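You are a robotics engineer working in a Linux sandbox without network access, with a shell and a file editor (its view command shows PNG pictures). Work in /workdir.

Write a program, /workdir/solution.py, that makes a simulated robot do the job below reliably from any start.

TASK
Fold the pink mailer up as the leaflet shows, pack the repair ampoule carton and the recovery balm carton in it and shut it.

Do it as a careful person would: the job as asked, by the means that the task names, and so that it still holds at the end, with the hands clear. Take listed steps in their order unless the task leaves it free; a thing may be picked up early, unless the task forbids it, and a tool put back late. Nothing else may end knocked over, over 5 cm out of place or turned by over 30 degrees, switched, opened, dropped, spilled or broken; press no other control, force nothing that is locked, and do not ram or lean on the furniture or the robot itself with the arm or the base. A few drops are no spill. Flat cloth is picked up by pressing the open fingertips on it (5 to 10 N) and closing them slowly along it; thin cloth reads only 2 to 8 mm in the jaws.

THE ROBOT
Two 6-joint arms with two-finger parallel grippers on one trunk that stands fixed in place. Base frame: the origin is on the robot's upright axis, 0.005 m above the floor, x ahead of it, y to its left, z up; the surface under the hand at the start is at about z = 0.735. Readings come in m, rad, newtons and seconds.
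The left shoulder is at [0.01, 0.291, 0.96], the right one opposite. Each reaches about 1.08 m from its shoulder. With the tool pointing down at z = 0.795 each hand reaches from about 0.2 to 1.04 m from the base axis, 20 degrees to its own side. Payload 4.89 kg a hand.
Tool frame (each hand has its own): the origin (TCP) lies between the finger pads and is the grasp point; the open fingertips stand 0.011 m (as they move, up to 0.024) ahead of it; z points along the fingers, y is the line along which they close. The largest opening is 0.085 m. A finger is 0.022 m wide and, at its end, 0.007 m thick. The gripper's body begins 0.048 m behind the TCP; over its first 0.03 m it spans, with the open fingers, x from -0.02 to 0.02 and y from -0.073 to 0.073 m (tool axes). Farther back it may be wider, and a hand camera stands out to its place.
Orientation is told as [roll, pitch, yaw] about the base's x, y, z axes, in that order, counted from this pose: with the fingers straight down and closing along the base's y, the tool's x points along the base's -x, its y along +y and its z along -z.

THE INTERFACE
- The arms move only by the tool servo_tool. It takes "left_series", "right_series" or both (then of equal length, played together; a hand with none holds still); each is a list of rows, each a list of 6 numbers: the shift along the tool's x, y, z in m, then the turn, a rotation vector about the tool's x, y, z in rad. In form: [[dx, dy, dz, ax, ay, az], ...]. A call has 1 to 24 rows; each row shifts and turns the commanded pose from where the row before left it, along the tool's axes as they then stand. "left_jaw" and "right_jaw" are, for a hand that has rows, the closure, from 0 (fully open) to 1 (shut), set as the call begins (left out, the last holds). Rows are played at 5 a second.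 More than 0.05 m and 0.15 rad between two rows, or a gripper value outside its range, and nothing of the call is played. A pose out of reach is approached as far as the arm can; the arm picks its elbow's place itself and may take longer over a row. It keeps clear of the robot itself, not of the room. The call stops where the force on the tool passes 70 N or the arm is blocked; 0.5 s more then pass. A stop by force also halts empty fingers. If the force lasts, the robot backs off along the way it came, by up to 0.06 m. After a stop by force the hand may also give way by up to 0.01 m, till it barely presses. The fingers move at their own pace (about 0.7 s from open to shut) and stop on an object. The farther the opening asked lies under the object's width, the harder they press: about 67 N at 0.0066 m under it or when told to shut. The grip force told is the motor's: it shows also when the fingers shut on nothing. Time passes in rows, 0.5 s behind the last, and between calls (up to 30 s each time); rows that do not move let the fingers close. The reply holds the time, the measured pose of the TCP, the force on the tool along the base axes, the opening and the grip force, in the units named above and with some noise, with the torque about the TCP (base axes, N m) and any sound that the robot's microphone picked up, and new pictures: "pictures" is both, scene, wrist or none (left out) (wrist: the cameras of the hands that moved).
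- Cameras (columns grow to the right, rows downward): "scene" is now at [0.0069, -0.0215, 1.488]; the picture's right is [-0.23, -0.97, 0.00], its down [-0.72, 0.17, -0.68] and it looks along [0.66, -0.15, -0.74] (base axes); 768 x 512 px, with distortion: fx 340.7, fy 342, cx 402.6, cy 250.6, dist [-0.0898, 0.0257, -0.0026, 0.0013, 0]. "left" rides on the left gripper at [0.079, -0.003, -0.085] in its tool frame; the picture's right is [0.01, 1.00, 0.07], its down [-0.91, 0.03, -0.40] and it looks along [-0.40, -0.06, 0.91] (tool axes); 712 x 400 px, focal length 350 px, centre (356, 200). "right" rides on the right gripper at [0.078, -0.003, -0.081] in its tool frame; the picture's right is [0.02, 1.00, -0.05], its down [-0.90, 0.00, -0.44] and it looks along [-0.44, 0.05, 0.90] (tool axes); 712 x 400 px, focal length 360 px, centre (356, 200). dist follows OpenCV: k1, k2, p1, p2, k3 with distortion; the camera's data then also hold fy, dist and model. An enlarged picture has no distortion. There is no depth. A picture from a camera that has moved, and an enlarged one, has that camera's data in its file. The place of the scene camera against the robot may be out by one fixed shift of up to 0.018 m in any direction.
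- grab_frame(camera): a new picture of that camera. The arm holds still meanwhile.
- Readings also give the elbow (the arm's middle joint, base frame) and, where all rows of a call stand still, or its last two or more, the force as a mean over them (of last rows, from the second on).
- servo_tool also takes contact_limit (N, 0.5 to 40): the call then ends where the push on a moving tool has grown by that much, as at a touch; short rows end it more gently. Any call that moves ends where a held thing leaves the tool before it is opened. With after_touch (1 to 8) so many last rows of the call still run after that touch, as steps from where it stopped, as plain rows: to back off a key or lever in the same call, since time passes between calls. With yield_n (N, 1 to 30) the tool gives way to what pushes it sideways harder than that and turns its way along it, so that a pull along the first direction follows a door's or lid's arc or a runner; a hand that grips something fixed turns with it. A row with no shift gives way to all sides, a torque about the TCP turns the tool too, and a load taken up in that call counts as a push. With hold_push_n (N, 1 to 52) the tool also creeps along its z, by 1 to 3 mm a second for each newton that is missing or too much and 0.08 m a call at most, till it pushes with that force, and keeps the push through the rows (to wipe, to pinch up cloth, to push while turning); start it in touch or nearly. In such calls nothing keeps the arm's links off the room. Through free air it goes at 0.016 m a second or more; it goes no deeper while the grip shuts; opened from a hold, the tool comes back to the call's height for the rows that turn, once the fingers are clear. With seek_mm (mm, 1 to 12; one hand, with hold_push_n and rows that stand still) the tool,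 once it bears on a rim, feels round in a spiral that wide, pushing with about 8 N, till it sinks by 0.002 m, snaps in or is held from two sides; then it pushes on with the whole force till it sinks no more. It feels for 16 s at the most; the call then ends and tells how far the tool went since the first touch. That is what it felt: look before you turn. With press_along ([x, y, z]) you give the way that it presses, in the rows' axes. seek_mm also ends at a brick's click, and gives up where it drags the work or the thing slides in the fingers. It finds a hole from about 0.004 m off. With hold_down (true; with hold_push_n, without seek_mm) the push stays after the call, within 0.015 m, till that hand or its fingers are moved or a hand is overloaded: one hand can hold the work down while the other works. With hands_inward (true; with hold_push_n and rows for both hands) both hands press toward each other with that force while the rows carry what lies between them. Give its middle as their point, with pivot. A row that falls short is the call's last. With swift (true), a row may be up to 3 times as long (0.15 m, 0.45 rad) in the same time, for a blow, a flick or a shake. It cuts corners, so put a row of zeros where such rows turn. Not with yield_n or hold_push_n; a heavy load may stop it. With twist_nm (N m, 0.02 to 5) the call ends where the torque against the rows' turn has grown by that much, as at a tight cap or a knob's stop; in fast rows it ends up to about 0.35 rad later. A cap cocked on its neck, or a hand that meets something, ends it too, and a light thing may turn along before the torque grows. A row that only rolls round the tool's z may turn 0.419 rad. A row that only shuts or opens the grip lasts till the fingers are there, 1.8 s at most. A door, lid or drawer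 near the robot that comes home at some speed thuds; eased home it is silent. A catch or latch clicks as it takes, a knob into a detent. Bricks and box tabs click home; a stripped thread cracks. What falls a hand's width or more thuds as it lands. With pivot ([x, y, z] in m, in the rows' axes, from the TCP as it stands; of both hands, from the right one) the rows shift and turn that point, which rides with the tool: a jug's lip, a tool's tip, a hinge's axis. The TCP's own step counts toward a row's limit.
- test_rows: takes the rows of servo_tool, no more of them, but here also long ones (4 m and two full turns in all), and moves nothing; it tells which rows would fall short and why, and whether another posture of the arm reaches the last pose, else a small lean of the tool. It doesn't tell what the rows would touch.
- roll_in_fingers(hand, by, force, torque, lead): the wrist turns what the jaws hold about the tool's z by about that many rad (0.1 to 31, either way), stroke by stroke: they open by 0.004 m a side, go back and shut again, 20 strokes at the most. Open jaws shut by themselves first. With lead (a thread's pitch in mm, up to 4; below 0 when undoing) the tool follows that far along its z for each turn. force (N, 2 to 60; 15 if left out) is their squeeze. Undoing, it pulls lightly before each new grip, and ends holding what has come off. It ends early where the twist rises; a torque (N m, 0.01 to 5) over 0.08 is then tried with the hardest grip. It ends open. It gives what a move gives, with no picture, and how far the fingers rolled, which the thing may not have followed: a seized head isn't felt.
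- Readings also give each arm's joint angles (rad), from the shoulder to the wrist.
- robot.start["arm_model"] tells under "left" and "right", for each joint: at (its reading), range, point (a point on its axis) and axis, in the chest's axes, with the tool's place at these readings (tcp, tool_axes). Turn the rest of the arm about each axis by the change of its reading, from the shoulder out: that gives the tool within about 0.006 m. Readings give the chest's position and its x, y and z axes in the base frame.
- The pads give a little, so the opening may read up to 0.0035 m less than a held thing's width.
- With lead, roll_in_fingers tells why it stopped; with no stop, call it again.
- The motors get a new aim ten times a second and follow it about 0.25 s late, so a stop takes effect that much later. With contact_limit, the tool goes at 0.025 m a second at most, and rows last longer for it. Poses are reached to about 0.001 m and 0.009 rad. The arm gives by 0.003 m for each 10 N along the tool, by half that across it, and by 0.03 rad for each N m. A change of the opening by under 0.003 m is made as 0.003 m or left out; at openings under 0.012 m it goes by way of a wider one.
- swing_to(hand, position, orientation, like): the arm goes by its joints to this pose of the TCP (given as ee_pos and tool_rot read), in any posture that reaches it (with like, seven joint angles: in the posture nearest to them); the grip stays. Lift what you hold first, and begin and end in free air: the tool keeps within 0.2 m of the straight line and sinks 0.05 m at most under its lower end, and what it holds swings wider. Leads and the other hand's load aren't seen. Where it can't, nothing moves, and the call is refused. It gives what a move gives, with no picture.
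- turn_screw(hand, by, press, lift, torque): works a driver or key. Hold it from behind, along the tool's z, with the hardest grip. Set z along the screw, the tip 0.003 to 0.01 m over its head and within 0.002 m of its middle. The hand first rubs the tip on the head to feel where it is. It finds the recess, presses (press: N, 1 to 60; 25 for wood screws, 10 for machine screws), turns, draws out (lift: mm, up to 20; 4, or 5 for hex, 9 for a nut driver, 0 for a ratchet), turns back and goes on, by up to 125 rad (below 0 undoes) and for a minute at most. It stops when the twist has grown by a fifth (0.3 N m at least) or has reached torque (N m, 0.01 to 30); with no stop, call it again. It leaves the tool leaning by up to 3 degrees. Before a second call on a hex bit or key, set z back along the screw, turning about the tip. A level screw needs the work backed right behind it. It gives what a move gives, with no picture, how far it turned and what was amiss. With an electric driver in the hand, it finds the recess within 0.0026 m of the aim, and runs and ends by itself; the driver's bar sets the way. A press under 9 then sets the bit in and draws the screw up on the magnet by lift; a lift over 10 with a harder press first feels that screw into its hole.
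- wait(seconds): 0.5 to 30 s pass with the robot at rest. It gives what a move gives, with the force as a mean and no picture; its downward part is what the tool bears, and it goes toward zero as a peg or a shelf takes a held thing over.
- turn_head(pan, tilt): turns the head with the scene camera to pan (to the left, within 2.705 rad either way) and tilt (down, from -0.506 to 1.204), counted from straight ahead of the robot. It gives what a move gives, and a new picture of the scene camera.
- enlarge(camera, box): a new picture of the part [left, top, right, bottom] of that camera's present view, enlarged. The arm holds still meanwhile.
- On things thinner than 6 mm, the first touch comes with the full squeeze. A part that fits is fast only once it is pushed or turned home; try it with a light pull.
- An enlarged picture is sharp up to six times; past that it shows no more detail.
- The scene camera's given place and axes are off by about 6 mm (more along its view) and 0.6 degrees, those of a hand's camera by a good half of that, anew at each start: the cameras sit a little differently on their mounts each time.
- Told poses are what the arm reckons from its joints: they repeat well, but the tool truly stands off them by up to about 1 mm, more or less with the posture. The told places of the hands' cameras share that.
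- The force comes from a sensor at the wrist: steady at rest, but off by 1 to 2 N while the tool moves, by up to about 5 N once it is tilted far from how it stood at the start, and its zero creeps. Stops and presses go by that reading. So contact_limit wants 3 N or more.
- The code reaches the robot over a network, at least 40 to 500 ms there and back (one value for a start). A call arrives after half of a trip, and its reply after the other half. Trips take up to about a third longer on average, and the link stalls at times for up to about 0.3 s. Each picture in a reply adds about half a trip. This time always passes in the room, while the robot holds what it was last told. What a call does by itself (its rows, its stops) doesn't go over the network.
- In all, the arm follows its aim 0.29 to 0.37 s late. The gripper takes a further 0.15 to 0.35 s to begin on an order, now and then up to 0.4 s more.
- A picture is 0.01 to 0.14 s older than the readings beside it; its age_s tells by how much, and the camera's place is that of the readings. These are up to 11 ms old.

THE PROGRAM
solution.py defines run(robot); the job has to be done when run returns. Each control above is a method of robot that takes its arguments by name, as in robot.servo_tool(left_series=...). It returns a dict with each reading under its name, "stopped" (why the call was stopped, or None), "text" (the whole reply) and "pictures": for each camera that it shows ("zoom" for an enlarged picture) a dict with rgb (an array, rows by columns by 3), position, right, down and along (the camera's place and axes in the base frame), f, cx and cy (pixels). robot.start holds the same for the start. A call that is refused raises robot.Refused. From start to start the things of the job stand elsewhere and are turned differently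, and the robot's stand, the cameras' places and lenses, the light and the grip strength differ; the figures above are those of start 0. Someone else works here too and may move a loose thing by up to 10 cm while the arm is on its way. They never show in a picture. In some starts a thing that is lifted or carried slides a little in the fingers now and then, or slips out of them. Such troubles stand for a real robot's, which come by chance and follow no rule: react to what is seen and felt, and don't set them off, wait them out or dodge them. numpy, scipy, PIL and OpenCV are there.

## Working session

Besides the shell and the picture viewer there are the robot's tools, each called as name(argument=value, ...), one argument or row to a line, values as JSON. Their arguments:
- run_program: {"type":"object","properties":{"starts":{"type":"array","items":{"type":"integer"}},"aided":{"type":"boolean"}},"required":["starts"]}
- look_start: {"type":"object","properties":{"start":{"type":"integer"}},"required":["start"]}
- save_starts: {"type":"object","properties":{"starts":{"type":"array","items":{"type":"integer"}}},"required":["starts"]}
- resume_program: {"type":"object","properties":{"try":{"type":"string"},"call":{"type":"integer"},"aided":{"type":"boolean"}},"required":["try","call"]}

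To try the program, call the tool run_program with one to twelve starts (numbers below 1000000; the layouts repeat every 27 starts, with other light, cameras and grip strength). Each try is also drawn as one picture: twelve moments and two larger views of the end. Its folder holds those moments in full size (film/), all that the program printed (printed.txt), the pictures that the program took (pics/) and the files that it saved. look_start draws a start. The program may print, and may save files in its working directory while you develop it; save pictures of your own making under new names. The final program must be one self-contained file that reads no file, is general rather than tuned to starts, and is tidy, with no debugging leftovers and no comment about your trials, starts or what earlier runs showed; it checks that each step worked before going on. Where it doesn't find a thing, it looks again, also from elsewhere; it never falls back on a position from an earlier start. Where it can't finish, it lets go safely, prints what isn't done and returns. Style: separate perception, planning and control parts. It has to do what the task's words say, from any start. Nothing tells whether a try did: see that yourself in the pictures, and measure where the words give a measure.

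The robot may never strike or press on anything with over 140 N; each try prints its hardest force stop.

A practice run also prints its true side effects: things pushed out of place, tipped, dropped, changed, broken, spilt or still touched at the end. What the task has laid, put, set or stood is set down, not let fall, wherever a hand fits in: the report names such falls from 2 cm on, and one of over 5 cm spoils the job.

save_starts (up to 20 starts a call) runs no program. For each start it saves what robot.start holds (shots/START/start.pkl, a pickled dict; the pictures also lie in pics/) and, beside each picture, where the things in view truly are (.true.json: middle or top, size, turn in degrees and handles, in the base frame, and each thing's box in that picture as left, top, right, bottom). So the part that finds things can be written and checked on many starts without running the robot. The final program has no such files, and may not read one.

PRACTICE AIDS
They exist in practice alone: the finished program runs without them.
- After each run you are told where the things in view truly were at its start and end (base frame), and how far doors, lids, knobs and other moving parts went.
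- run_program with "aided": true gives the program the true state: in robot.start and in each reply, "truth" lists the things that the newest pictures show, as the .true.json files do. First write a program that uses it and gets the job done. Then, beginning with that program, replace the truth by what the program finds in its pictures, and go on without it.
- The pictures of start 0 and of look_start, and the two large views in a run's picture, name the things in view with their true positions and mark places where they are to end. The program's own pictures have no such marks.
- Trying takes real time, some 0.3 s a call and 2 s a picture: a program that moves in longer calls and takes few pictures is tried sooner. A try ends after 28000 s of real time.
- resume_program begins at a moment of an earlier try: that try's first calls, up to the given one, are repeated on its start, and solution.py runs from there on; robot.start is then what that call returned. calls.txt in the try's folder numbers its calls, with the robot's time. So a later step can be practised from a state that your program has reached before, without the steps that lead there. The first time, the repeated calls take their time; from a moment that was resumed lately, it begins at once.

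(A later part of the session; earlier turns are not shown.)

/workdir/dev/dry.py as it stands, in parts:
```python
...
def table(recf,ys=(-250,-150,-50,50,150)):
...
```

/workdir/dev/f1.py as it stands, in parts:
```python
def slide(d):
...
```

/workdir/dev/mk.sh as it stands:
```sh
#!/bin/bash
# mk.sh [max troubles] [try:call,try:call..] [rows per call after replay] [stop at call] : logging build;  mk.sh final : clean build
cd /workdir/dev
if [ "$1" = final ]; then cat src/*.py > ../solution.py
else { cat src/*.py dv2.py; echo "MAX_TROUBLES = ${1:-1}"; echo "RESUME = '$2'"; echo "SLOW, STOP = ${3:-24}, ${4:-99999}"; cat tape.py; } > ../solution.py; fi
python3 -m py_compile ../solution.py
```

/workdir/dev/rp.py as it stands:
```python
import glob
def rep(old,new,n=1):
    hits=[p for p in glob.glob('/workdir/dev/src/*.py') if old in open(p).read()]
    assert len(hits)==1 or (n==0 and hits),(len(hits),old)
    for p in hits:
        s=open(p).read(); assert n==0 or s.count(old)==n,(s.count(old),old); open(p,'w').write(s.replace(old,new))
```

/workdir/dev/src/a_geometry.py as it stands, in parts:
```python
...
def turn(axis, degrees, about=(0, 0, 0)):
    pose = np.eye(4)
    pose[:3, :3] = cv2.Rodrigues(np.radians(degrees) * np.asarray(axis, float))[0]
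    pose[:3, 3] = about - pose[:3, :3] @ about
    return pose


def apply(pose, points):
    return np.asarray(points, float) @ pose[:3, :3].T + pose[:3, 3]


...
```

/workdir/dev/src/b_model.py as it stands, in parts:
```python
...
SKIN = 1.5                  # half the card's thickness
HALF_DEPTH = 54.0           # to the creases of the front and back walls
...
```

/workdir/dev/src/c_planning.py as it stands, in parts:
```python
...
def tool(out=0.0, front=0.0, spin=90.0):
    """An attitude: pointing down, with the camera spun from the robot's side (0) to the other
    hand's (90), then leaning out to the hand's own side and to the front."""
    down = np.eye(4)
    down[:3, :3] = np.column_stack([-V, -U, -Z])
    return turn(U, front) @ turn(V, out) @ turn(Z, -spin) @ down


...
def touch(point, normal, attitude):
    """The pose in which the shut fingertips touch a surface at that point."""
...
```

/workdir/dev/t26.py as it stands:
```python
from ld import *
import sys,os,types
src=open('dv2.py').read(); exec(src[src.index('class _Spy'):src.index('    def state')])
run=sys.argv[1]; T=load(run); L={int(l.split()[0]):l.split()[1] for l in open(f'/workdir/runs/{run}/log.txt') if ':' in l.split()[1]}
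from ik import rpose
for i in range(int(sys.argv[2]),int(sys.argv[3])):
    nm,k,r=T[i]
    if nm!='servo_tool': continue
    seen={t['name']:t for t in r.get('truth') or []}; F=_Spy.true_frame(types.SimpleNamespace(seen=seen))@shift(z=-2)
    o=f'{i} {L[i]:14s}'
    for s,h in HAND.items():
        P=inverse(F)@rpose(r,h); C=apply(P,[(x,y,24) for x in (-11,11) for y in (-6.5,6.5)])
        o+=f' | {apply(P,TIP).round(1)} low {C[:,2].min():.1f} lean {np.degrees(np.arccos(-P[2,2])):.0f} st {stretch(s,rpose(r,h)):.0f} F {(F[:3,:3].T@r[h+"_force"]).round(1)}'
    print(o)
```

run_program(
  starts=[25],
  aided=true,
)

```text
start 25: the program ran to its end; ended at 82 s after 41 calls; force stops 0; side effects: care box hangs over the edge; picture: runs/083_start25/film.png
truly, at the start (base frame, m): pink mailer middle [0.671, -0.233, 0.734], turned -129.0 degrees; repair ampoule carton middle [0.782, 0.079, 0.742], turned -95.0 degrees; pink mailer inside top [0.674, -0.235, 0.736], turned -129.0 degrees; recovery balm carton middle [0.637, -0.527, 0.743], turned -95.0 degrees; pink mailer right inner wall middle [0.551, -0.382, 0.734], turned to 0.0 degrees (shut 90.0, open 0.0); pink mailer right wall top middle [0.573, -0.355, 0.734], turned to 0.0 degrees (shut 90.0, open 0.0); pink mailer right outer wall middle [0.594, -0.328, 0.734], turned to -0.0 degrees (shut 90.0, open 0.0); pink mailer right back ear middle [0.667, -0.372, 0.734], turned to 0.0 degrees (shut 90.0, open 0.0); pink mailer right front ear middle [0.536, -0.266, 0.734], turned to -0.0 degrees (shut 90.0, open 0.0); pink mailer right lid wing middle [0.739, -0.419, 0.734], turned to 0.0 degrees (shut 90.0, open 0.0); pink mailer left front ear middle [0.676, -0.093, 0.734], turned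 to -0.0 degrees (shut 90.0, open 0.0); pink mailer back wall middle [0.738, -0.286, 0.734], turned to -0.0 degrees (shut 90.0, open 0.0); pink mailer front wall middle [0.605, -0.179, 0.734], turned to 0.0 degrees (shut 90.0, open 0.0); pink mailer lid middle [0.803, -0.339, 0.734], turned to -0.0 degrees (shut 90.0, open 0.0); pink mailer left outer wall middle [0.748, -0.137, 0.734], turned to -0.0 degrees (shut 90.0, open 0.0); pink mailer left wall top middle [0.77, -0.11, 0.734], turned to 0.0 degrees (shut 90.0, open 0.0)
truly, at the end (base frame, m): pink mailer middle [0.565, -0.2, 0.735], turned -91.0 degrees; repair ampoule carton middle [0.782, 0.079, 0.742], turned -95.0 degrees; pink mailer inside top [0.569, -0.201, 0.736], turned -91.0 degrees; recovery balm carton middle [0.637, -0.527, 0.743], turned -95.0 degrees; pink mailer right inner wall middle [0.56, -0.392, 0.735], turned to 0.0 degrees (shut 90.0, open 0.0); pink mailer right wall top middle [0.561, -0.358, 0.735], turned to 0.0 degrees (shut 90.0, open 0.0); pink mailer left inner wall middle [0.57, -0.009, 0.734], turned to 0.0 degrees (shut 90.0, open 0.0); pink mailer right outer wall middle [0.562, -0.323, 0.735], turned to 0.0 degrees (shut 90.0, open 0.0); pink mailer right front ear middle [0.479, -0.31, 0.73], turned to 0.1 degrees (shut 90.0, open 0.0); pink mailer left wall top middle [0.569, -0.043, 0.734], turned to 0.0 degrees (shut 90.0, open 0.0); pink mailer left outer wall middle [0.568, -0.078, 0.734], turned to 0.0 degrees (shut 90.0, open 0.0); pink mailer right back ear middle [0.646, -0.314, 0.735], turned to 0.1 degrees (shut 90.0, open 0.0); pink mailer left back ear middle [0.652, -0.091, 0.735], turned to 0.0 degrees (shut 90.0, open 0.0); pink mailer left front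 ear middle [0.484, -0.087, 0.73], turned to 0.7 degrees (shut 90.0, open 0.0); pink mailer left lid wing middle [0.737, -0.102, 0.735], turned to 0.2 degrees (shut 90.0, open 0.0); pink mailer front wall middle [0.48, -0.198, 0.729], turned to -8.9 degrees (shut 90.0, open 0.0)
truly, parts that move: pink mailer right inner wall turns from 90 (shut) to 0 (open) degrees: 0 at the start, 0 to 0 on the way, 0 at the end; pink mailer right wall top turns from 90 (shut) to 0 (open) degrees: 0 at the start, 0 to 0 on the way, 0 at the end; pink mailer right outer wall turns from 90 (shut) to 0 (open) degrees: -0 at the start, -0 to -0 on the way, 0 at the end; pink mailer right back ear turns from 90 (shut) to 0 (open) degrees: 0 at the start, 0 to 0.2 on the way, 0.1 at the end; pink mailer right front ear turns from 90 (shut) to 0 (open) degrees: -0 at the start, -0 to 0.1 on the way, 0.1 at the end; pink mailer right lid wing turns from 90 (shut) to 0 (open) degrees: 0 at the start, 0 to 1 on the way, 1 at the end; pink mailer left front ear turns from 90 (shut) to 0 (open) degrees: -0 at the start, -0 to 0.7 on the way, 0.7 at the end; pink mailer back wall turns from 90 (shut) to 0 (open) degrees: -0 at the start, -0.5 to -0 on the way, -0.4 at the end
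Trouble trying to raise the back wall: the back crease stands at 0 degrees
at call 41
```

```bash
cd /workdir/dev; ./mk.sh final; cat ../runs/083_start25/log.txt | sed -n 8,60p | cut -c1-170; python3 t26.py 083_start25 24 37; for r in ../runs/07[3789]_* ../runs/08[01]_* ../runs/06[78]_*; do [ -f $r/log.txt ] && { echo == $r; grep -E "e_back_wall:(9|10|11|12|13) " $r/log.txt | cut -c1-110 | head -5; }; done
```

```text
16 push_blank:7 l0,0,0 w0 r1,0,0 w0  @0,0,0 y-0.2 
17 push_blank:9 l0,0,0 w0 r0,0,1 w0  @0,0,0 y-0.2 
18 press_down:2 l0,0,0 w0 r0,0,1 w0  @0,0,0 y-0.2 
19 press_down:4 l0,-2,8 w0 r1,-2,9 w0  @0,0,0 y-0.2 
20 press_down:14 l0,-1,6 w0 r0,-1,5 w0  @0,0,0 y-0.2 
21 push_blank:13 l1,4,6 w0 r4,1,6 w0  @-4,-77,0 y26.3 
22 push_blank:15 l0,0,0 w0 r0,0,0 w0  @-4,-79,0 y26.5 
23 park:6 l0,0,0 w0 r1,0,0 w0  @1,-1,0 y-0.2 
24 LOOK   @-1,0,0 y-0.2
25 se_back_wall:7 l0,0,-1 w0 r2,0,2 w0  @-1,0,0 y-0.2 
26 se_back_wall:9 l0,0,1 w0 r1,0,2 w0 FW=-3 @-1,-5,25 y-0.0 t20 
27 se_back_wall:10 r1,-1,2 w0  @-1,-4,24 y0.0 t19 
28 se_back_wall:11 l0,0,-1 w0  @29,-41,0 y10.9 
29 se_back_wall:12 l0,0,-1 w0  @29,-41,0 y11.0 
30 se_back_wall:13 l0,0,2 w0  @29,-41,3 y10.8 t5 
31 press_down:2 l0,1,2 w0  @29,-41,3 y10.8 t5 
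32 press_down:4 l0,1,12 w0 FW=-10 @29,-41,1 y10.8 t2 
33 press_down:14 l-1,0,24 w0 FW=-16 @29,-41,0 y10.8 
34 press_down:14 l-1,2,27 w0  @29,-41,0 y10.8 
35 se_back_wall:16 l-1,2,27 w0 r2,0,1 w0 FW=-19 @29,-38,0 y10.9 
36 se_back_wall:16 l-1,1,27 w0 r1,-1,2 w0  @29,-38,0 y10.9 
37 se_back_wall:16 l-1,-1,28 w0 r2,0,1 w0  @29,-38,0 y10.9 
38 se_back_wall:16 l-1,-1,28 w0 r2,0,2 w0  @29,-38,0 y10.9 
39 se_back_wall:17 l0,0,-1 w0 r1,0,2 w0 FW=-9 @29,-40,1 y10.6 
40 park:6 l0,0,0 w0 r1,0,1 w0  @29,-40,1 y10.6 
41 LOOK back:0  @-1,0,1 y-0.2
41 TROUBLE the back crease stands at 0 degrees
25 se_back_wall:7 | [-27.4 -98.8  39.7] low 30.2 lean 60 st 468 F [ 0.1  0.  -0.7] | [118.9 247.9  43.6] low 33.7 lean 64 st 637 F [ 1.9 -0.3  1.5]
26 se_back_wall:9 | [-27.5 -93.5 -25.4] low -34.9 lean 60 st 482 F [ 0.  -0.1  1.4] | [119.7 251.7 -12. ] low -21.9 lean 64 st 638 F [ 1.1 -0.4  1.8]
27 se_back_wall:10 | [-27.7 -94.5 -23.9] low -33.4 lean 60 st 482 F [0.5 0.  1.3] | [ 52.5 251.1 -10. ] low -19.9 lean 64 st 635 F [ 1.1 -0.6  1.5]
28 se_back_wall:11 | [-67.3 -46.2  14.7] low 5.2 lean 60 st 476 F [ 0.   0.  -1.1] | [ 76.8 278.2  13.9] low 4.0 lean 64 st 635 F [ 1.4 -1.   1.9]
29 se_back_wall:12 | [-12.8  28.6  39.9] low 30.3 lean 60 st 554 F [ 0.  -0.5 -0.8] | [ 77.5 278.1  13.9] low 4.0 lean 64 st 635 F [ 1.3 -1.1  1.9]
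30 se_back_wall:13 | [-12.7  28.8  14.6] low 5.0 lean 60 st 560 F [0.4 0.4 1.6] | [ 76.6 278.4  10.8] low 0.9 lean 64 st 635 F [ 1.3 -0.7  1.5]
31 press_down:2   | [-12.8  28.9  14.4] low 4.9 lean 60 st 560 F [0.4 1.  2.1] | [ 76.6 278.4  10.9] low 1.0 lean 64 st 635 F [ 1.3 -1.3  2. ]
32 press_down:4   | [-12.7  29.1  13.8] low 4.3 lean 59 st 561 F [ 0.4  0.6 11.5] | [ 76.5 278.3  13. ] low 3.1 lean 64 st 635 F [ 1.  -0.9  1.9]
33 press_down:14  | [-12.5  29.1  13.1] low 3.6 lean 60 st 562 F [-0.8  0.6 23.6] | [ 76.5 278.2  14.2] low 4.3 lean 64 st 635 F [ 1.6 -0.9  1.6]
34 press_down:14  | [-12.4  29.1  13. ] low 3.5 lean 60 st 562 F [-0.5  2.5 27.3] | [ 76.5 278.1  14.3] low 4.4 lean 64 st 635 F [ 1.2 -0.8  1.7]
35 se_back_wall:16 | [-12.6  28.9  13. ] low 3.5 lean 60 st 562 F [-0.4  2.  27.3] | [ 23.3  45.3 196.6] low 186.7 lean 64 st 406 F [ 1.7 -0.8  1.3]
36 se_back_wall:16 | [-12.6  29.   13. ] low 3.5 lean 60 st 562 F [-0.6  1.4 27.2] | [ 34.3  87.7 195.6] low 185.7 lean 64 st 448 F [ 1.1 -1.   1.7]
== ../runs/073_start15
26 se_back_wall:9 l-3,-1,3 w0 r2,-1,1 w0 FW=-3 @1,-4,22 y0.6 t17 
27 se_back_wall:10 l-3,-1,3 w0  @1,-4,22 y0.6 t17 
28 se_back_wall:11 r2,-1,0 w0  @1,-3,18 y0.6 t13 
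29 se_back_wall:12 r2,-1,0 w0  @1,-3,18 y0.5 t13 
30 se_back_wall:13 r2,0,4 w0 BW=7 FW=2 LWg=7 L=4 @1,-3,8 y0.5 t7 
== ../runs/073_start39
26 se_back_wall:9 l0,-3,2 w0 r0,-1,4 w0 FW=-3 @-2,-5,23 y-0.8 t19 
27 se_back_wall:10 l0,-3,1 w0  @-2,-5,23 y-0.8 t19 
28 se_back_wall:11 r1,-2,1 w0  @-2,-3,18 y-0.4 t13 
29 se_back_wall:12 r0,-2,2 w0  @-1,-3,18 y-0.4 t13 
30 se_back_wall:13 r1,-1,7 w0 BW=8 FW=2 LWg=9 L=4 @-1,-3,7 y-0.8 t7 
== ../runs/073_start40
26 se_back_wall:9 l1,0,1 w0 r-1,3,3 w0 FW=-3 @0,-7,29 y0.3 t22 
27 se_back_wall:10 l1,0,0 w0  @0,-7,27 y0.3 t21 
28 se_back_wall:11 r-1,3,0 w0  @1,-4,18 y0.4 t13 
29 se_back_wall:12 r-1,2,-1 w0  @1,-5,18 y0.3 t12 
30 se_back_wall:13 r-1,3,1 w0 FW=1 @1,-6,4 y-0.2 t4 
== ../runs/073_start41
27 se_back_wall:9 l-3,1,0 w0 r-1,1,0 w0 FW=-3 @0,-4,23 y0.1 t19 
28 se_back_wall:10 r0,1,-1 w0  @0,-4,22 y-0.0 t18 
29 se_back_wall:11 l-3,2,-2 w0  @0,-3,17 y-0.2 t13 
30 se_back_wall:12 l-3,2,-1 w0  @0,-3,17 y-0.1 t13 
31 se_back_wall:13 l-2,3,4 w0 BW=7 FW=2 L=4 RWg=8 @0,-3,7 y0.3 t7 
== ../runs/073_start43
25 se_back_wall:9 l-2,-1,1 w0 r0,0,1 w0 FW=-3 @0,-6,24 y0.2 t19 
26 se_back_wall:10 l-3,-1,0 w0  @0,-5,24 y0.2 t19 
27 se_back_wall:11 r0,0,-1 w0  @0,-3,17 y0.5 t13 
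28 se_back_wall:12 r0,-1,-1 w0  @1,-4,17 y0.2 t13 
29 se_back_wall:13 r0,0,4 w0 BW=8 FW=2 LWg=8 L=4 @1,-2,7 y0.2 t7 
== ../runs/073_start56
28 se_back_wall:9 l-1,-1,3 w0 r-3,1,3 w0 FW=-3 @-1,-4,23 y-0.2 t18 
29 se_back_wall:10 r-3,1,3 w0  @-1,-4,23 y-0.2 t18 
30 se_back_wall:11 l-1,-1,0 w0  @-1,-2,18 y-0.4 t13 
31 se_back_wall:12 l-2,-2,1 w0  @3,-17,5 y2.0 t4 
32 se_back_wall:13 l-1,0,1 w0  @3,-17,5 y2.0 t4 
== ../runs/073_start58
27 se_back_wall:9 l-4,-1,1 w0 r1,1,4 w0 FW=-3 @-2,-6,25 y-0.4 t20 
28 se_back_wall:10 l-4,1,1 w0  @-2,-6,25 y-0.3 t20 
29 se_back_wall:11 r1,2,1 w0  @-1,-4,18 y-0.0 t13 
30 se_back_wall:12 r1,1,1 w0  @-1,-4,17 y-0.2 t13 
31 se_back_wall:13 r1,3,6 w0 BW=8 FW=3 LWg=9 L=4 @-1,-2,7 y-0.4 t7 
== ../runs/073_start59
25 se_back_wall:9 l0,-1,3 w0 r-1,-1,0 w0 FW=-3 @-1,-7,29 y0.1 t23 
26 se_back_wall:10 r0,-1,-1 w0  @-2,-7,29 y-0.0 t22 
27 se_back_wall:11 l0,-1,0 w0  @-2,-8,8 y0.2 t6 
28 se_back_wall:12 l0,-1,1 w0  @-3,-8,7 y0.4 t6 
29 se_back_wall:13 l1,0,2 w0  @-3,-9,4 y0.5 t4 
== ../runs/077_start17
25 se_back_wall:9 l2,-1,-1 w0 r-3,-1,-1 w0 FW=-3 @0,-8,30 y0.6 t23 
26 se_back_wall:10 l1,-1,-2 w0  @0,-7,30 y0.5 t23 
27 se_back_wall:11 r-3,0,-3 w0  @0,-3,18 y0.3 t13 
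28 se_back_wall:12 r-3,-1,-3 w0  @0,-4,18 y0.6 t13 
29 se_back_wall:13 r-3,1,3 w0 BW=9 FW=3 LWg=9 L=5 @0,-2,7 y0.4 t6 
== ../runs/077_start20
== ../runs/078_start20
45 se_back_wall:9 l-1,1,4 w0 r-1,0,0 w0 FW=-3 @0,-6,28 y0.2 t22 
46 se_back_wall:10 r0,0,-1 w0  @0,-6,27 y0.0 t21 
47 se_back_wall:11 l-2,1,2 w0  @0,-3,19 y-0.1 t13 
48 se_back_wall:12 l-2,0,2 w0  @1,-16,6 y1.1 t5 
49 se_back_wall:13 l-2,0,4 w0 BW=3 @1,-15,4 y1.3 t3 
== ../runs/078_start55
25 se_back_wall:9 l-3,-2,-1 w0 r1,2,4 w0 FW=-3 @1,-5,27 y-0.1 t21 
26 se_back_wall:10 l-3,-2,-1 w0  @1,-5,27 y-0.1 t21 
27 se_back_wall:11 r1,2,2 w0  @1,-3,19 y0.2 t13 
28 se_back_wall:12 r1,2,2 w0  @1,-3,18 y0.2 t13 
29 se_back_wall:13 r1,3,8 w0 BW=8 FW=2 LWg=9 L=4 @1,-2,7 y-0.2 t6 
== ../runs/078_start57
27 se_back_wall:9 l0,-1,1 w0 r-1,-1,3 w0 FW=-3 @-1,-5,24 y-0.4 t19 
28 se_back_wall:10 l0,-1,0 w0  @-1,-5,24 y-0.1 t19 
29 se_back_wall:11 r-1,-2,1 w0  @-1,-3,17 y0.1 t13 
30 se_back_wall:12 r-1,-2,1 w0  @-1,-4,17 y-0.1 t13 
31 se_back_wall:13 r-1,-1,5 w0 BW=8 FW=2 LWg=8 L=4 @-1,-4,7 y-0.6 t7 
== ../runs/078_start59
25 se_back_wall:9 l0,0,3 w0 r-1,-1,-1 w0 FW=-3 @-1,-6,25 y0.0 t19 
26 se_back_wall:10 r-1,-1,-1 w0  @-1,-6,25 y0.0 t19 
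27 se_back_wall:11 l0,0,0 w0  @-1,-3,18 y-0.2 t13 
28 se_back_wall:12 l1,-1,1 w0  @-2,-13,5 y0.7 t4 
29 se_back_wall:13 l1,0,1 w0  @-2,-13,5 y0.7 t4 
== ../runs/079_start55
25 se_back_wall:9 l-3,-2,-1 w0 r1,2,4 w0 FW=-3 @1,-5,27 y-0.1 t21 
26 se_back_wall:10 l-3,-2,-1 w0  @1,-5,27 y-0.1 t21 
27 se_back_wall:11 r1,2,2 w0  @1,-3,19 y0.2 t13 
28 se_back_wall:12 r1,2,2 w0  @1,-3,18 y0.2 t13 
29 se_back_wall:13 r1,3,8 w0 BW=8 FW=2 LWg=9 L=4 @1,-2,7 y-0.2 t6 
== ../runs/080_start55
25 se_back_wall:9 l-3,-2,-1 w0 r1,2,4 w0 FW=-3 @1,-5,27 y-0.1 t21 
26 se_back_wall:10 l-3,-2,-1 w0  @1,-5,27 y-0.1 t21 
27 se_back_wall:11 r1,2,2 w0  @1,-3,19 y0.2 t13 
28 se_back_wall:12 r1,2,2 w0  @1,-3,18 y0.2 t13 
29 se_back_wall:13 r1,3,8 w0 BW=8 FW=2 LWg=9 L=4 @1,-2,7 y-0.2 t6 
== ../runs/081_start17
25 se_back_wall:9 l2,-1,-1 w0 r-3,-1,-1 w0 FW=-3 @0,-8,30 y0.6 t23 
26 se_back_wall:10 l1,-1,-2 w0  @0,-7,30 y0.5 t23 
27 se_back_wall:11 r-3,0,-3 w0  @0,-3,18 y0.3 t13 
28 se_back_wall:12 r-3,-1,-3 w0  @0,-4,18 y0.6 t13 
29 se_back_wall:13 r-3,1,3 w0 BW=9 FW=3 LWg=9 L=5 @0,-2,7 y0.4 t6 
== ../runs/067_start29
26 se_back_wall:9 l1,2,5 w0 r-2,1,0 w0 FW=-3 @0,-5,25 y0.0 t20 
27 se_back_wall:10 r-1,1,0 w0  @0,-5,25 y-0.0 t20 
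28 se_back_wall:11 l1,1,2 w0  @0,-2,18 y-0.2 t13 
29 se_back_wall:12 l2,1,3 w0  @0,-3,18 y-0.2 t13 
30 se_back_wall:13 l2,3,8 w0 BW=8 FW=2 L=4 RWg=9 @0,-2,8 y0.3 t6 
== ../runs/067_start33
26 se_back_wall:9 l1,-2,2 w0 r-2,0,3 w0 FW=-3 @-1,-6,26 y-0.2 t20 
27 se_back_wall:10 r-2,1,2 w0  @-1,-6,26 y-0.2 t20 
28 se_back_wall:11 l2,-2,-1 w0  @-1,-3,19 y-0.4 t13 
29 se_back_wall:12 l1,-3,-1 w0  @-1,-4,18 y-0.3 t13 
30 se_back_wall:13 l2,-2,4 w0 BW=8 FW=2 L=5 RWg=8 @-1,-4,7 y0.2 t6 
== ../runs/067_start34
26 se_back_wall:9 l0,0,0 w0 r-1,0,2 w0 FW=-3 @-1,-2,19 y-0.7 t16 
27 se_back_wall:10 r-2,0,2 w0  @-1,-2,19 y-0.7 t16 
28 se_back_wall:11 l0,0,-3 w0  @-1,-1,16 y-0.8 t13 
29 se_back_wall:12 l0,0,-2 w0  @-1,-2,16 y-0.8 t13 
30 se_back_wall:13 l0,1,2 w0 BW=6 FW=2 L=3 RWg=7 @-1,0,8 y-0.5 t8 
== ../runs/067_start35
26 se_back_wall:9 l1,-1,0 w0 r-1,1,2 w0 FW=-3 @0,-4,22 y-0.1 t18 
27 se_back_wall:10 r0,1,2 w0  @0,-4,22 y-0.1 t18 
28 se_back_wall:11 l1,-1,-2 w0  @0,-2,18 y-0.5 t13 
29 se_back_wall:12 l1,-2,-2 w0  @-1,-13,5 y0.5 t5 
30 se_back_wall:13 l1,-2,0 w0 BW=3 @-1,-13,3 y0.5 t3 
== ../runs/067_start36
26 se_back_wall:9 l-1,-1,7 w0 r1,3,4 w0 FW=-3 @0,-5,25 y-0.3 t20 
27 se_back_wall:10 l-1,-1,7 w0 r1,3,4 w0  @0,-5,25 y-0.3 t20 
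28 se_back_wall:11 l-1,-1,4 w0  @0,-2,18 y-0.4 t13 
29 se_back_wall:12 l-1,-1,5 w0  @0,-3,17 y-0.2 t13 
30 se_back_wall:13 l-1,0,11 w0 BW=9 FW=3 L=5 RWg=9 @0,-2,7 y0.1 t6 
== ../runs/067_start37
29 se_back_wall:9 l1,1,3 w0 r-5,2,0 w0 FW=-3 @-1,-4,24 y-0.1 t19 
30 se_back_wall:10 r-4,2,0 w0  @-1,-4,24 y-0.2 t19 
31 se_back_wall:11 l1,0,0 w0  @-1,-2,18 y-0.2 t13 
32 se_back_wall:12 l1,0,0 w0  @-2,-12,5 y0.4 t5 
33 se_back_wall:13 l1,0,2 w0  @-2,-12,5 y0.5 t4 
== ../runs/067_start38
26 se_back_wall:9 l0,2,-1 w0 r2,0,1 w0 FW=-3 @0,-3,23 y0.0 t18 
27 se_back_wall:10 l0,1,-1 w0  @0,-3,22 y0.0 t18 
28 se_back_wall:11 r2,0,-1 w0  @0,-2,18 y0.2 t13 
29 se_back_wall:12 r1,0,-1 w0  @0,-2,18 y0.1 t13 
30 se_back_wall:13 r2,0,4 w0 BW=7 FW=2 LWg=8 L=4 @0,-1,8 y-0.1 t7 
== ../runs/067_start57
28 se_back_wall:9 l0,-1,0 w0 r-1,-2,3 w0 FW=-3 @0,-5,23 y-0.1 t19 
29 se_back_wall:10 l-1,-1,0 w0  @0,-5,23 y-0.1 t18 
30 se_back_wall:11 r-1,-1,1 w0  @-1,-3,17 y0.1 t13 
31 se_back_wall:12 r-1,-2,1 w0  @-1,-4,17 y-0.2 t13 
32 se_back_wall:13 r0,-2,6 w0 BW=7 FW=2 LWg=8 L=4 @-1,-5,8 y-0.6 t7 
== ../runs/068_start35
27 se_back_wall:9 l1,-2,0 w0 r-1,2,2 w0 FW=-3 @0,-5,24 y0.0 t20 
28 se_back_wall:10 r-1,1,2 w0  @0,-5,24 y0.0 t20 
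29 se_back_wall:11 l0,-2,-2 w0  @0,-3,17 y-0.1 t13 
30 se_back_wall:12 l0,-2,-2 w0  @-1,-13,4 y0.5 t4 
31 se_back_wall:13 l1,-1,0 w0 BW=3 @-1,-13,3 y0.7 t3 
== ../runs/068_start38
26 se_back_wall:9 l1,3,-1 w0 r1,0,1 w0 FW=-3 @0,-4,23 y0.2 t19 
27 se_back_wall:10 l0,2,-1 w0  @0,-4,23 y0.2 t19 
28 se_back_wall:11 r2,0,-1 w0  @0,-2,17 y0.5 t13 
29 se_back_wall:12 r2,-1,-1 w0  @0,-3,17 y0.2 t13 
30 se_back_wall:13 r2,0,4 w0 BW=8 FW=3 LWg=10 L=4 @0,0,7 y0.2 t6 
== ../runs/068_start55
25 se_back_wall:9 l-2,-2,0 w0 r1,2,4 w0 FW=-3 @1,-5,25 y-0.2 t19 
26 se_back_wall:10 l-3,-2,-1 w0  @1,-5,25 y-0.1 t19 
27 se_back_wall:11 r1,2,2 w0  @1,-3,19 y0.0 t13 
28 se_back_wall:12 r0,2,2 w0  @1,-3,19 y0.1 t13 
29 se_back_wall:13 r1,4,7 w0 BW=7 FW=2 LWg=8 L=4 @1,-3,9 y-0.4 t7 
== ../runs/068_start57
27 se_back_wall:9 l0,-1,1 w0 r-1,-1,3 w0 FW=-3 @-1,-5,24 y-0.3 t19 
28 se_back_wall:10 l0,-1,0 w0  @-1,-5,24 y-0.2 t19 
29 se_back_wall:11 r-1,-2,1 w0  @-1,-3,18 y0.2 t13 
30 se_back_wall:12 r-1,-2,1 w0  @-1,-5,17 y-0.1 t13 
31 se_back_wall:13 r-1,-1,5 w0 BW=8 FW=2 LWg=8 L=4 @-1,-4,7 y-0.4 t7 
== ../runs/068_start61
25 se_back_wall:9 l-2,3,3 w0 r0,0,-1 w0 FW=-3 @0,-6,26 y0.2 t21 
26 se_back_wall:10 r1,0,-2 w0  @1,-7,26 y-0.0 t21 
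27 se_back_wall:11 l-1,3,0 w0  @0,-4,17 y-0.1 t13 
28 se_back_wall:12 l-2,3,0 w0  @0,-4,17 y-0.3 t13 
29 se_back_wall:13 l-2,4,6 w0 BW=8 FW=2 L=4 RWg=8 @0,-4,7 y0.1 t7 
== ../runs/068_start64
25 se_back_wall:9 l-1,1,2 w0 r1,-1,0 w0 FW=-3 @-1,-6,26 y-0.2 t21 
26 se_back_wall:10 r2,-1,0 w0  @-1,-6,26 y-0.2 t20 
27 se_back_wall:11 l-1,0,0 w0  @-1,-3,18 y-0.4 t13 
28 se_back_wall:12 l-1,1,0 w0  @-1,-4,18 y-0.4 t13 
29 se_back_wall:13 l-2,0,2 w0 BW=3 FW=2 L=3 @-1,-4,4 y-0.3 t3 
```

```bash
cd /workdir/dev; cat gr.py | head -60; echo ------; cat gp.py | head -40; echo -----; cat t21.py; echo ----; cat t22.py; ls ../shots | tr '\n' ' '
```

```text
import sys
from ld import *
for run in sys.argv[1:]:
    T=load(run); print('==',run); L={int(l.split()[0]):l.split()[1] for l in open(f'/workdir/runs/{run}/log.txt') if ':' in l.split()[1]}
    for i,(n,k,r) in enumerate(T):
        if L.get(i,'').startswith(('grip_g','pack','pick_up')):
            h='left' if 'left_series' in k else 'right'
            j=k.get(h+'_jaw'); a='' if j is None else '%.1f>'%(85*(1-j))
            if L[i].startswith('grip_g'):
                if r[h+'_grasp_force']>1 or 'crack' in r['text']: print(f"{i}:{a}{1000*r[h+'_width']:.1f}/{r[h+'_grasp_force']:.1f}"+('CRACK' if 'crack' in r['text'] else ''),end=' ')
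            elif L[i].startswith('pack'): print(f"| {L[i][4:]} {1000*r[h+'_width']:.1f}/{r[h+'_grasp_force']:.1f} z{r[h+'_force'][2]:.1f}"+('CRACK' if 'crack' in r['text'] else ''),end=' ')
            elif j: print(f"\n{i} {h} est {85*(1-j)-24:.1f} z{r[h+'_force'][2]:.1f}",end=' ')
    print()
------
# gap of packed cartons to the back wall over time
from ld import *
import sys,os,types
src=open('dv2.py').read(); exec(src[src.index('class _Spy'):src.index('    def state')])
for run in [r for p in sys.argv[1:] for r in sorted(glob.glob(f'/workdir/runs/{p}*'))]:
    T=load(os.path.basename(run)); L={int(l.split()[0]):l.split()[1] for l in open(run+'/log.txt') if ':' in l.split()[1]}
    out=''
    for n in CARTONS:
        G=[];ln=0
        for i,(nm,k,r) in enumerate(T):
            if isinstance(r,str): continue
            seen={t['name']:t for t in r.get('truth') or []}
            if n not in seen or 'pink mailer' not in seen: continue
            F=_Spy.true_frame(types.SimpleNamespace(seen=seen)); c=seen[n]; p=apply(inverse(F),1000*np.array(c['centre']))
            ln=ln or 1000*max(c['size'])
            if abs(p[0])<80 and p[2]<25: G.append((L.get(i,'')[:4],52.5-p[1]-ln/2,wrap(c['yaw']-heading(F[:,0]),180)))
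        if G: out+=f' | len {ln:.0f} gap '+' '.join(f'{g[1]:.1f}' for g in G[:3])+f' .. {np.mean([g[1] for g in G[3:8]]):.1f} .. {np.mean([g[1] for g in G[-6:]]):.1f} skew {np.mean([g[2] for g in G[-6:]]):.1f}'
    if out: print(run[14:17]+run[-3:],out)
-----
from ik import *
R=pickle.load(open('layouts.pkl','rb'))
def lean(s,p):
    l=within_reach(s,p); return round(float(np.degrees(np.arccos(np.clip(l[:3,2]@p[:3,2],-1,1))))), round(float(stretch(s,l)))
for n,(F,E,C) in sorted(R.items()):
    P,sw=work_place(E,C); way=inverse(F)@P; D=inverse(E)@F
    o=f'{n:2d} F {F[0,3]:.0f} {F[1,3]:.0f} {heading(F[:,0])+90:.0f} edge yaw {heading(E[:,0])+90:.0f} d {D[1,3]:.0f} rel {heading(D[:,0]):.0f} | place {P[0,3]:.0f} {P[1,3]:.0f} sw {sw} way {way[0,3]:.0f} | C '+' '.join(str(apply(inverse(E),c)[:2].round()) for c in C)
    for s in SIDES:
        e=pushing_end(s,way); o+=f' {HAND[s][0]}{"FB"[e>0]} {lean(s,F@for_hand(s,by_notch(e,0)))}'
    print(o)
F=R[20][0]; p=F@for_hand(-1,by_notch(BACK,0))
for ax in (0,-15,-30,-45):
    a=np.cross(p[:3,2],(cos(ax),sin(ax),0)); print(ax,[round(stretch(-1,turn(a,l,apply(p,TIP))@p)) for l in range(0,71,10)])
----
from ik import *
R=pickle.load(open('layouts.pkl','rb'))
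def lean(s,p):
    l=within_reach(s,p); return round(float(stretch(s,p))),round(float(np.degrees(np.arccos(np.clip(l[:3,2]@p[:3,2],-1,1))))), round(float(stretch(s,l)))
L={n:R[n][0] for n in (3,9,14,19,20)}; L['w1']=shift(805,-320,738)@turn(Z,-90-45); L['w2']=shift(800,160,738)@turn(Z,-90+50);L['w3']=shift(805,-320,738)@turn(Z,-90-20)
for n,F in L.items():
    facing=shift(*F[:3,3])@turn(Z,-90)
    for s in SIDES:
        print(n,HAND[s][0],'flap',lean(s,F@for_hand(s,on_side_flap(0))),'notch',lean(s,F@for_hand(s,by_notch(BACK,0))),'other',lean(-s,F@for_hand(s,by_notch(BACK,0))),'views',[lean(s,facing@for_hand(s,p))[1:] for p in (OVERVIEW,SIDE_VIEW)],'look',[lean(s,F@for_hand(s,p))[1:] for p in LOOKOUTS])
0 1 10 11 12 13 14 15 16 17 18 19 2 20 21 3 4 5 6 7 8 9 
```

```bash
cd /workdir/dev; python3 - <<'E'
from rp import rep
rep('''    """Beyond the wing the blank rests on the fingertip alone, too flat to slide off the table."""
    raised = turn(U, angle, (0, HALF_DEPTH, SKIN))
    return touch(apply(raised, (48, 246, 0)), -raised[:3, 2], tool(64))
''','''    """The hand starts far back, so that the wing sinks past its knuckles and the blank lies too flat to slide."""
    raised = turn(U, angle, (0, HALF_DEPTH, SKIN))
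    return touch(apply(raised, (48, np.interp(angle, (7, 30), (261, 246)), 0)), -raised[:3, 2], tool(64))
''')
E
./mk.sh 3 "" 24 45
```

```text
(no output)
```

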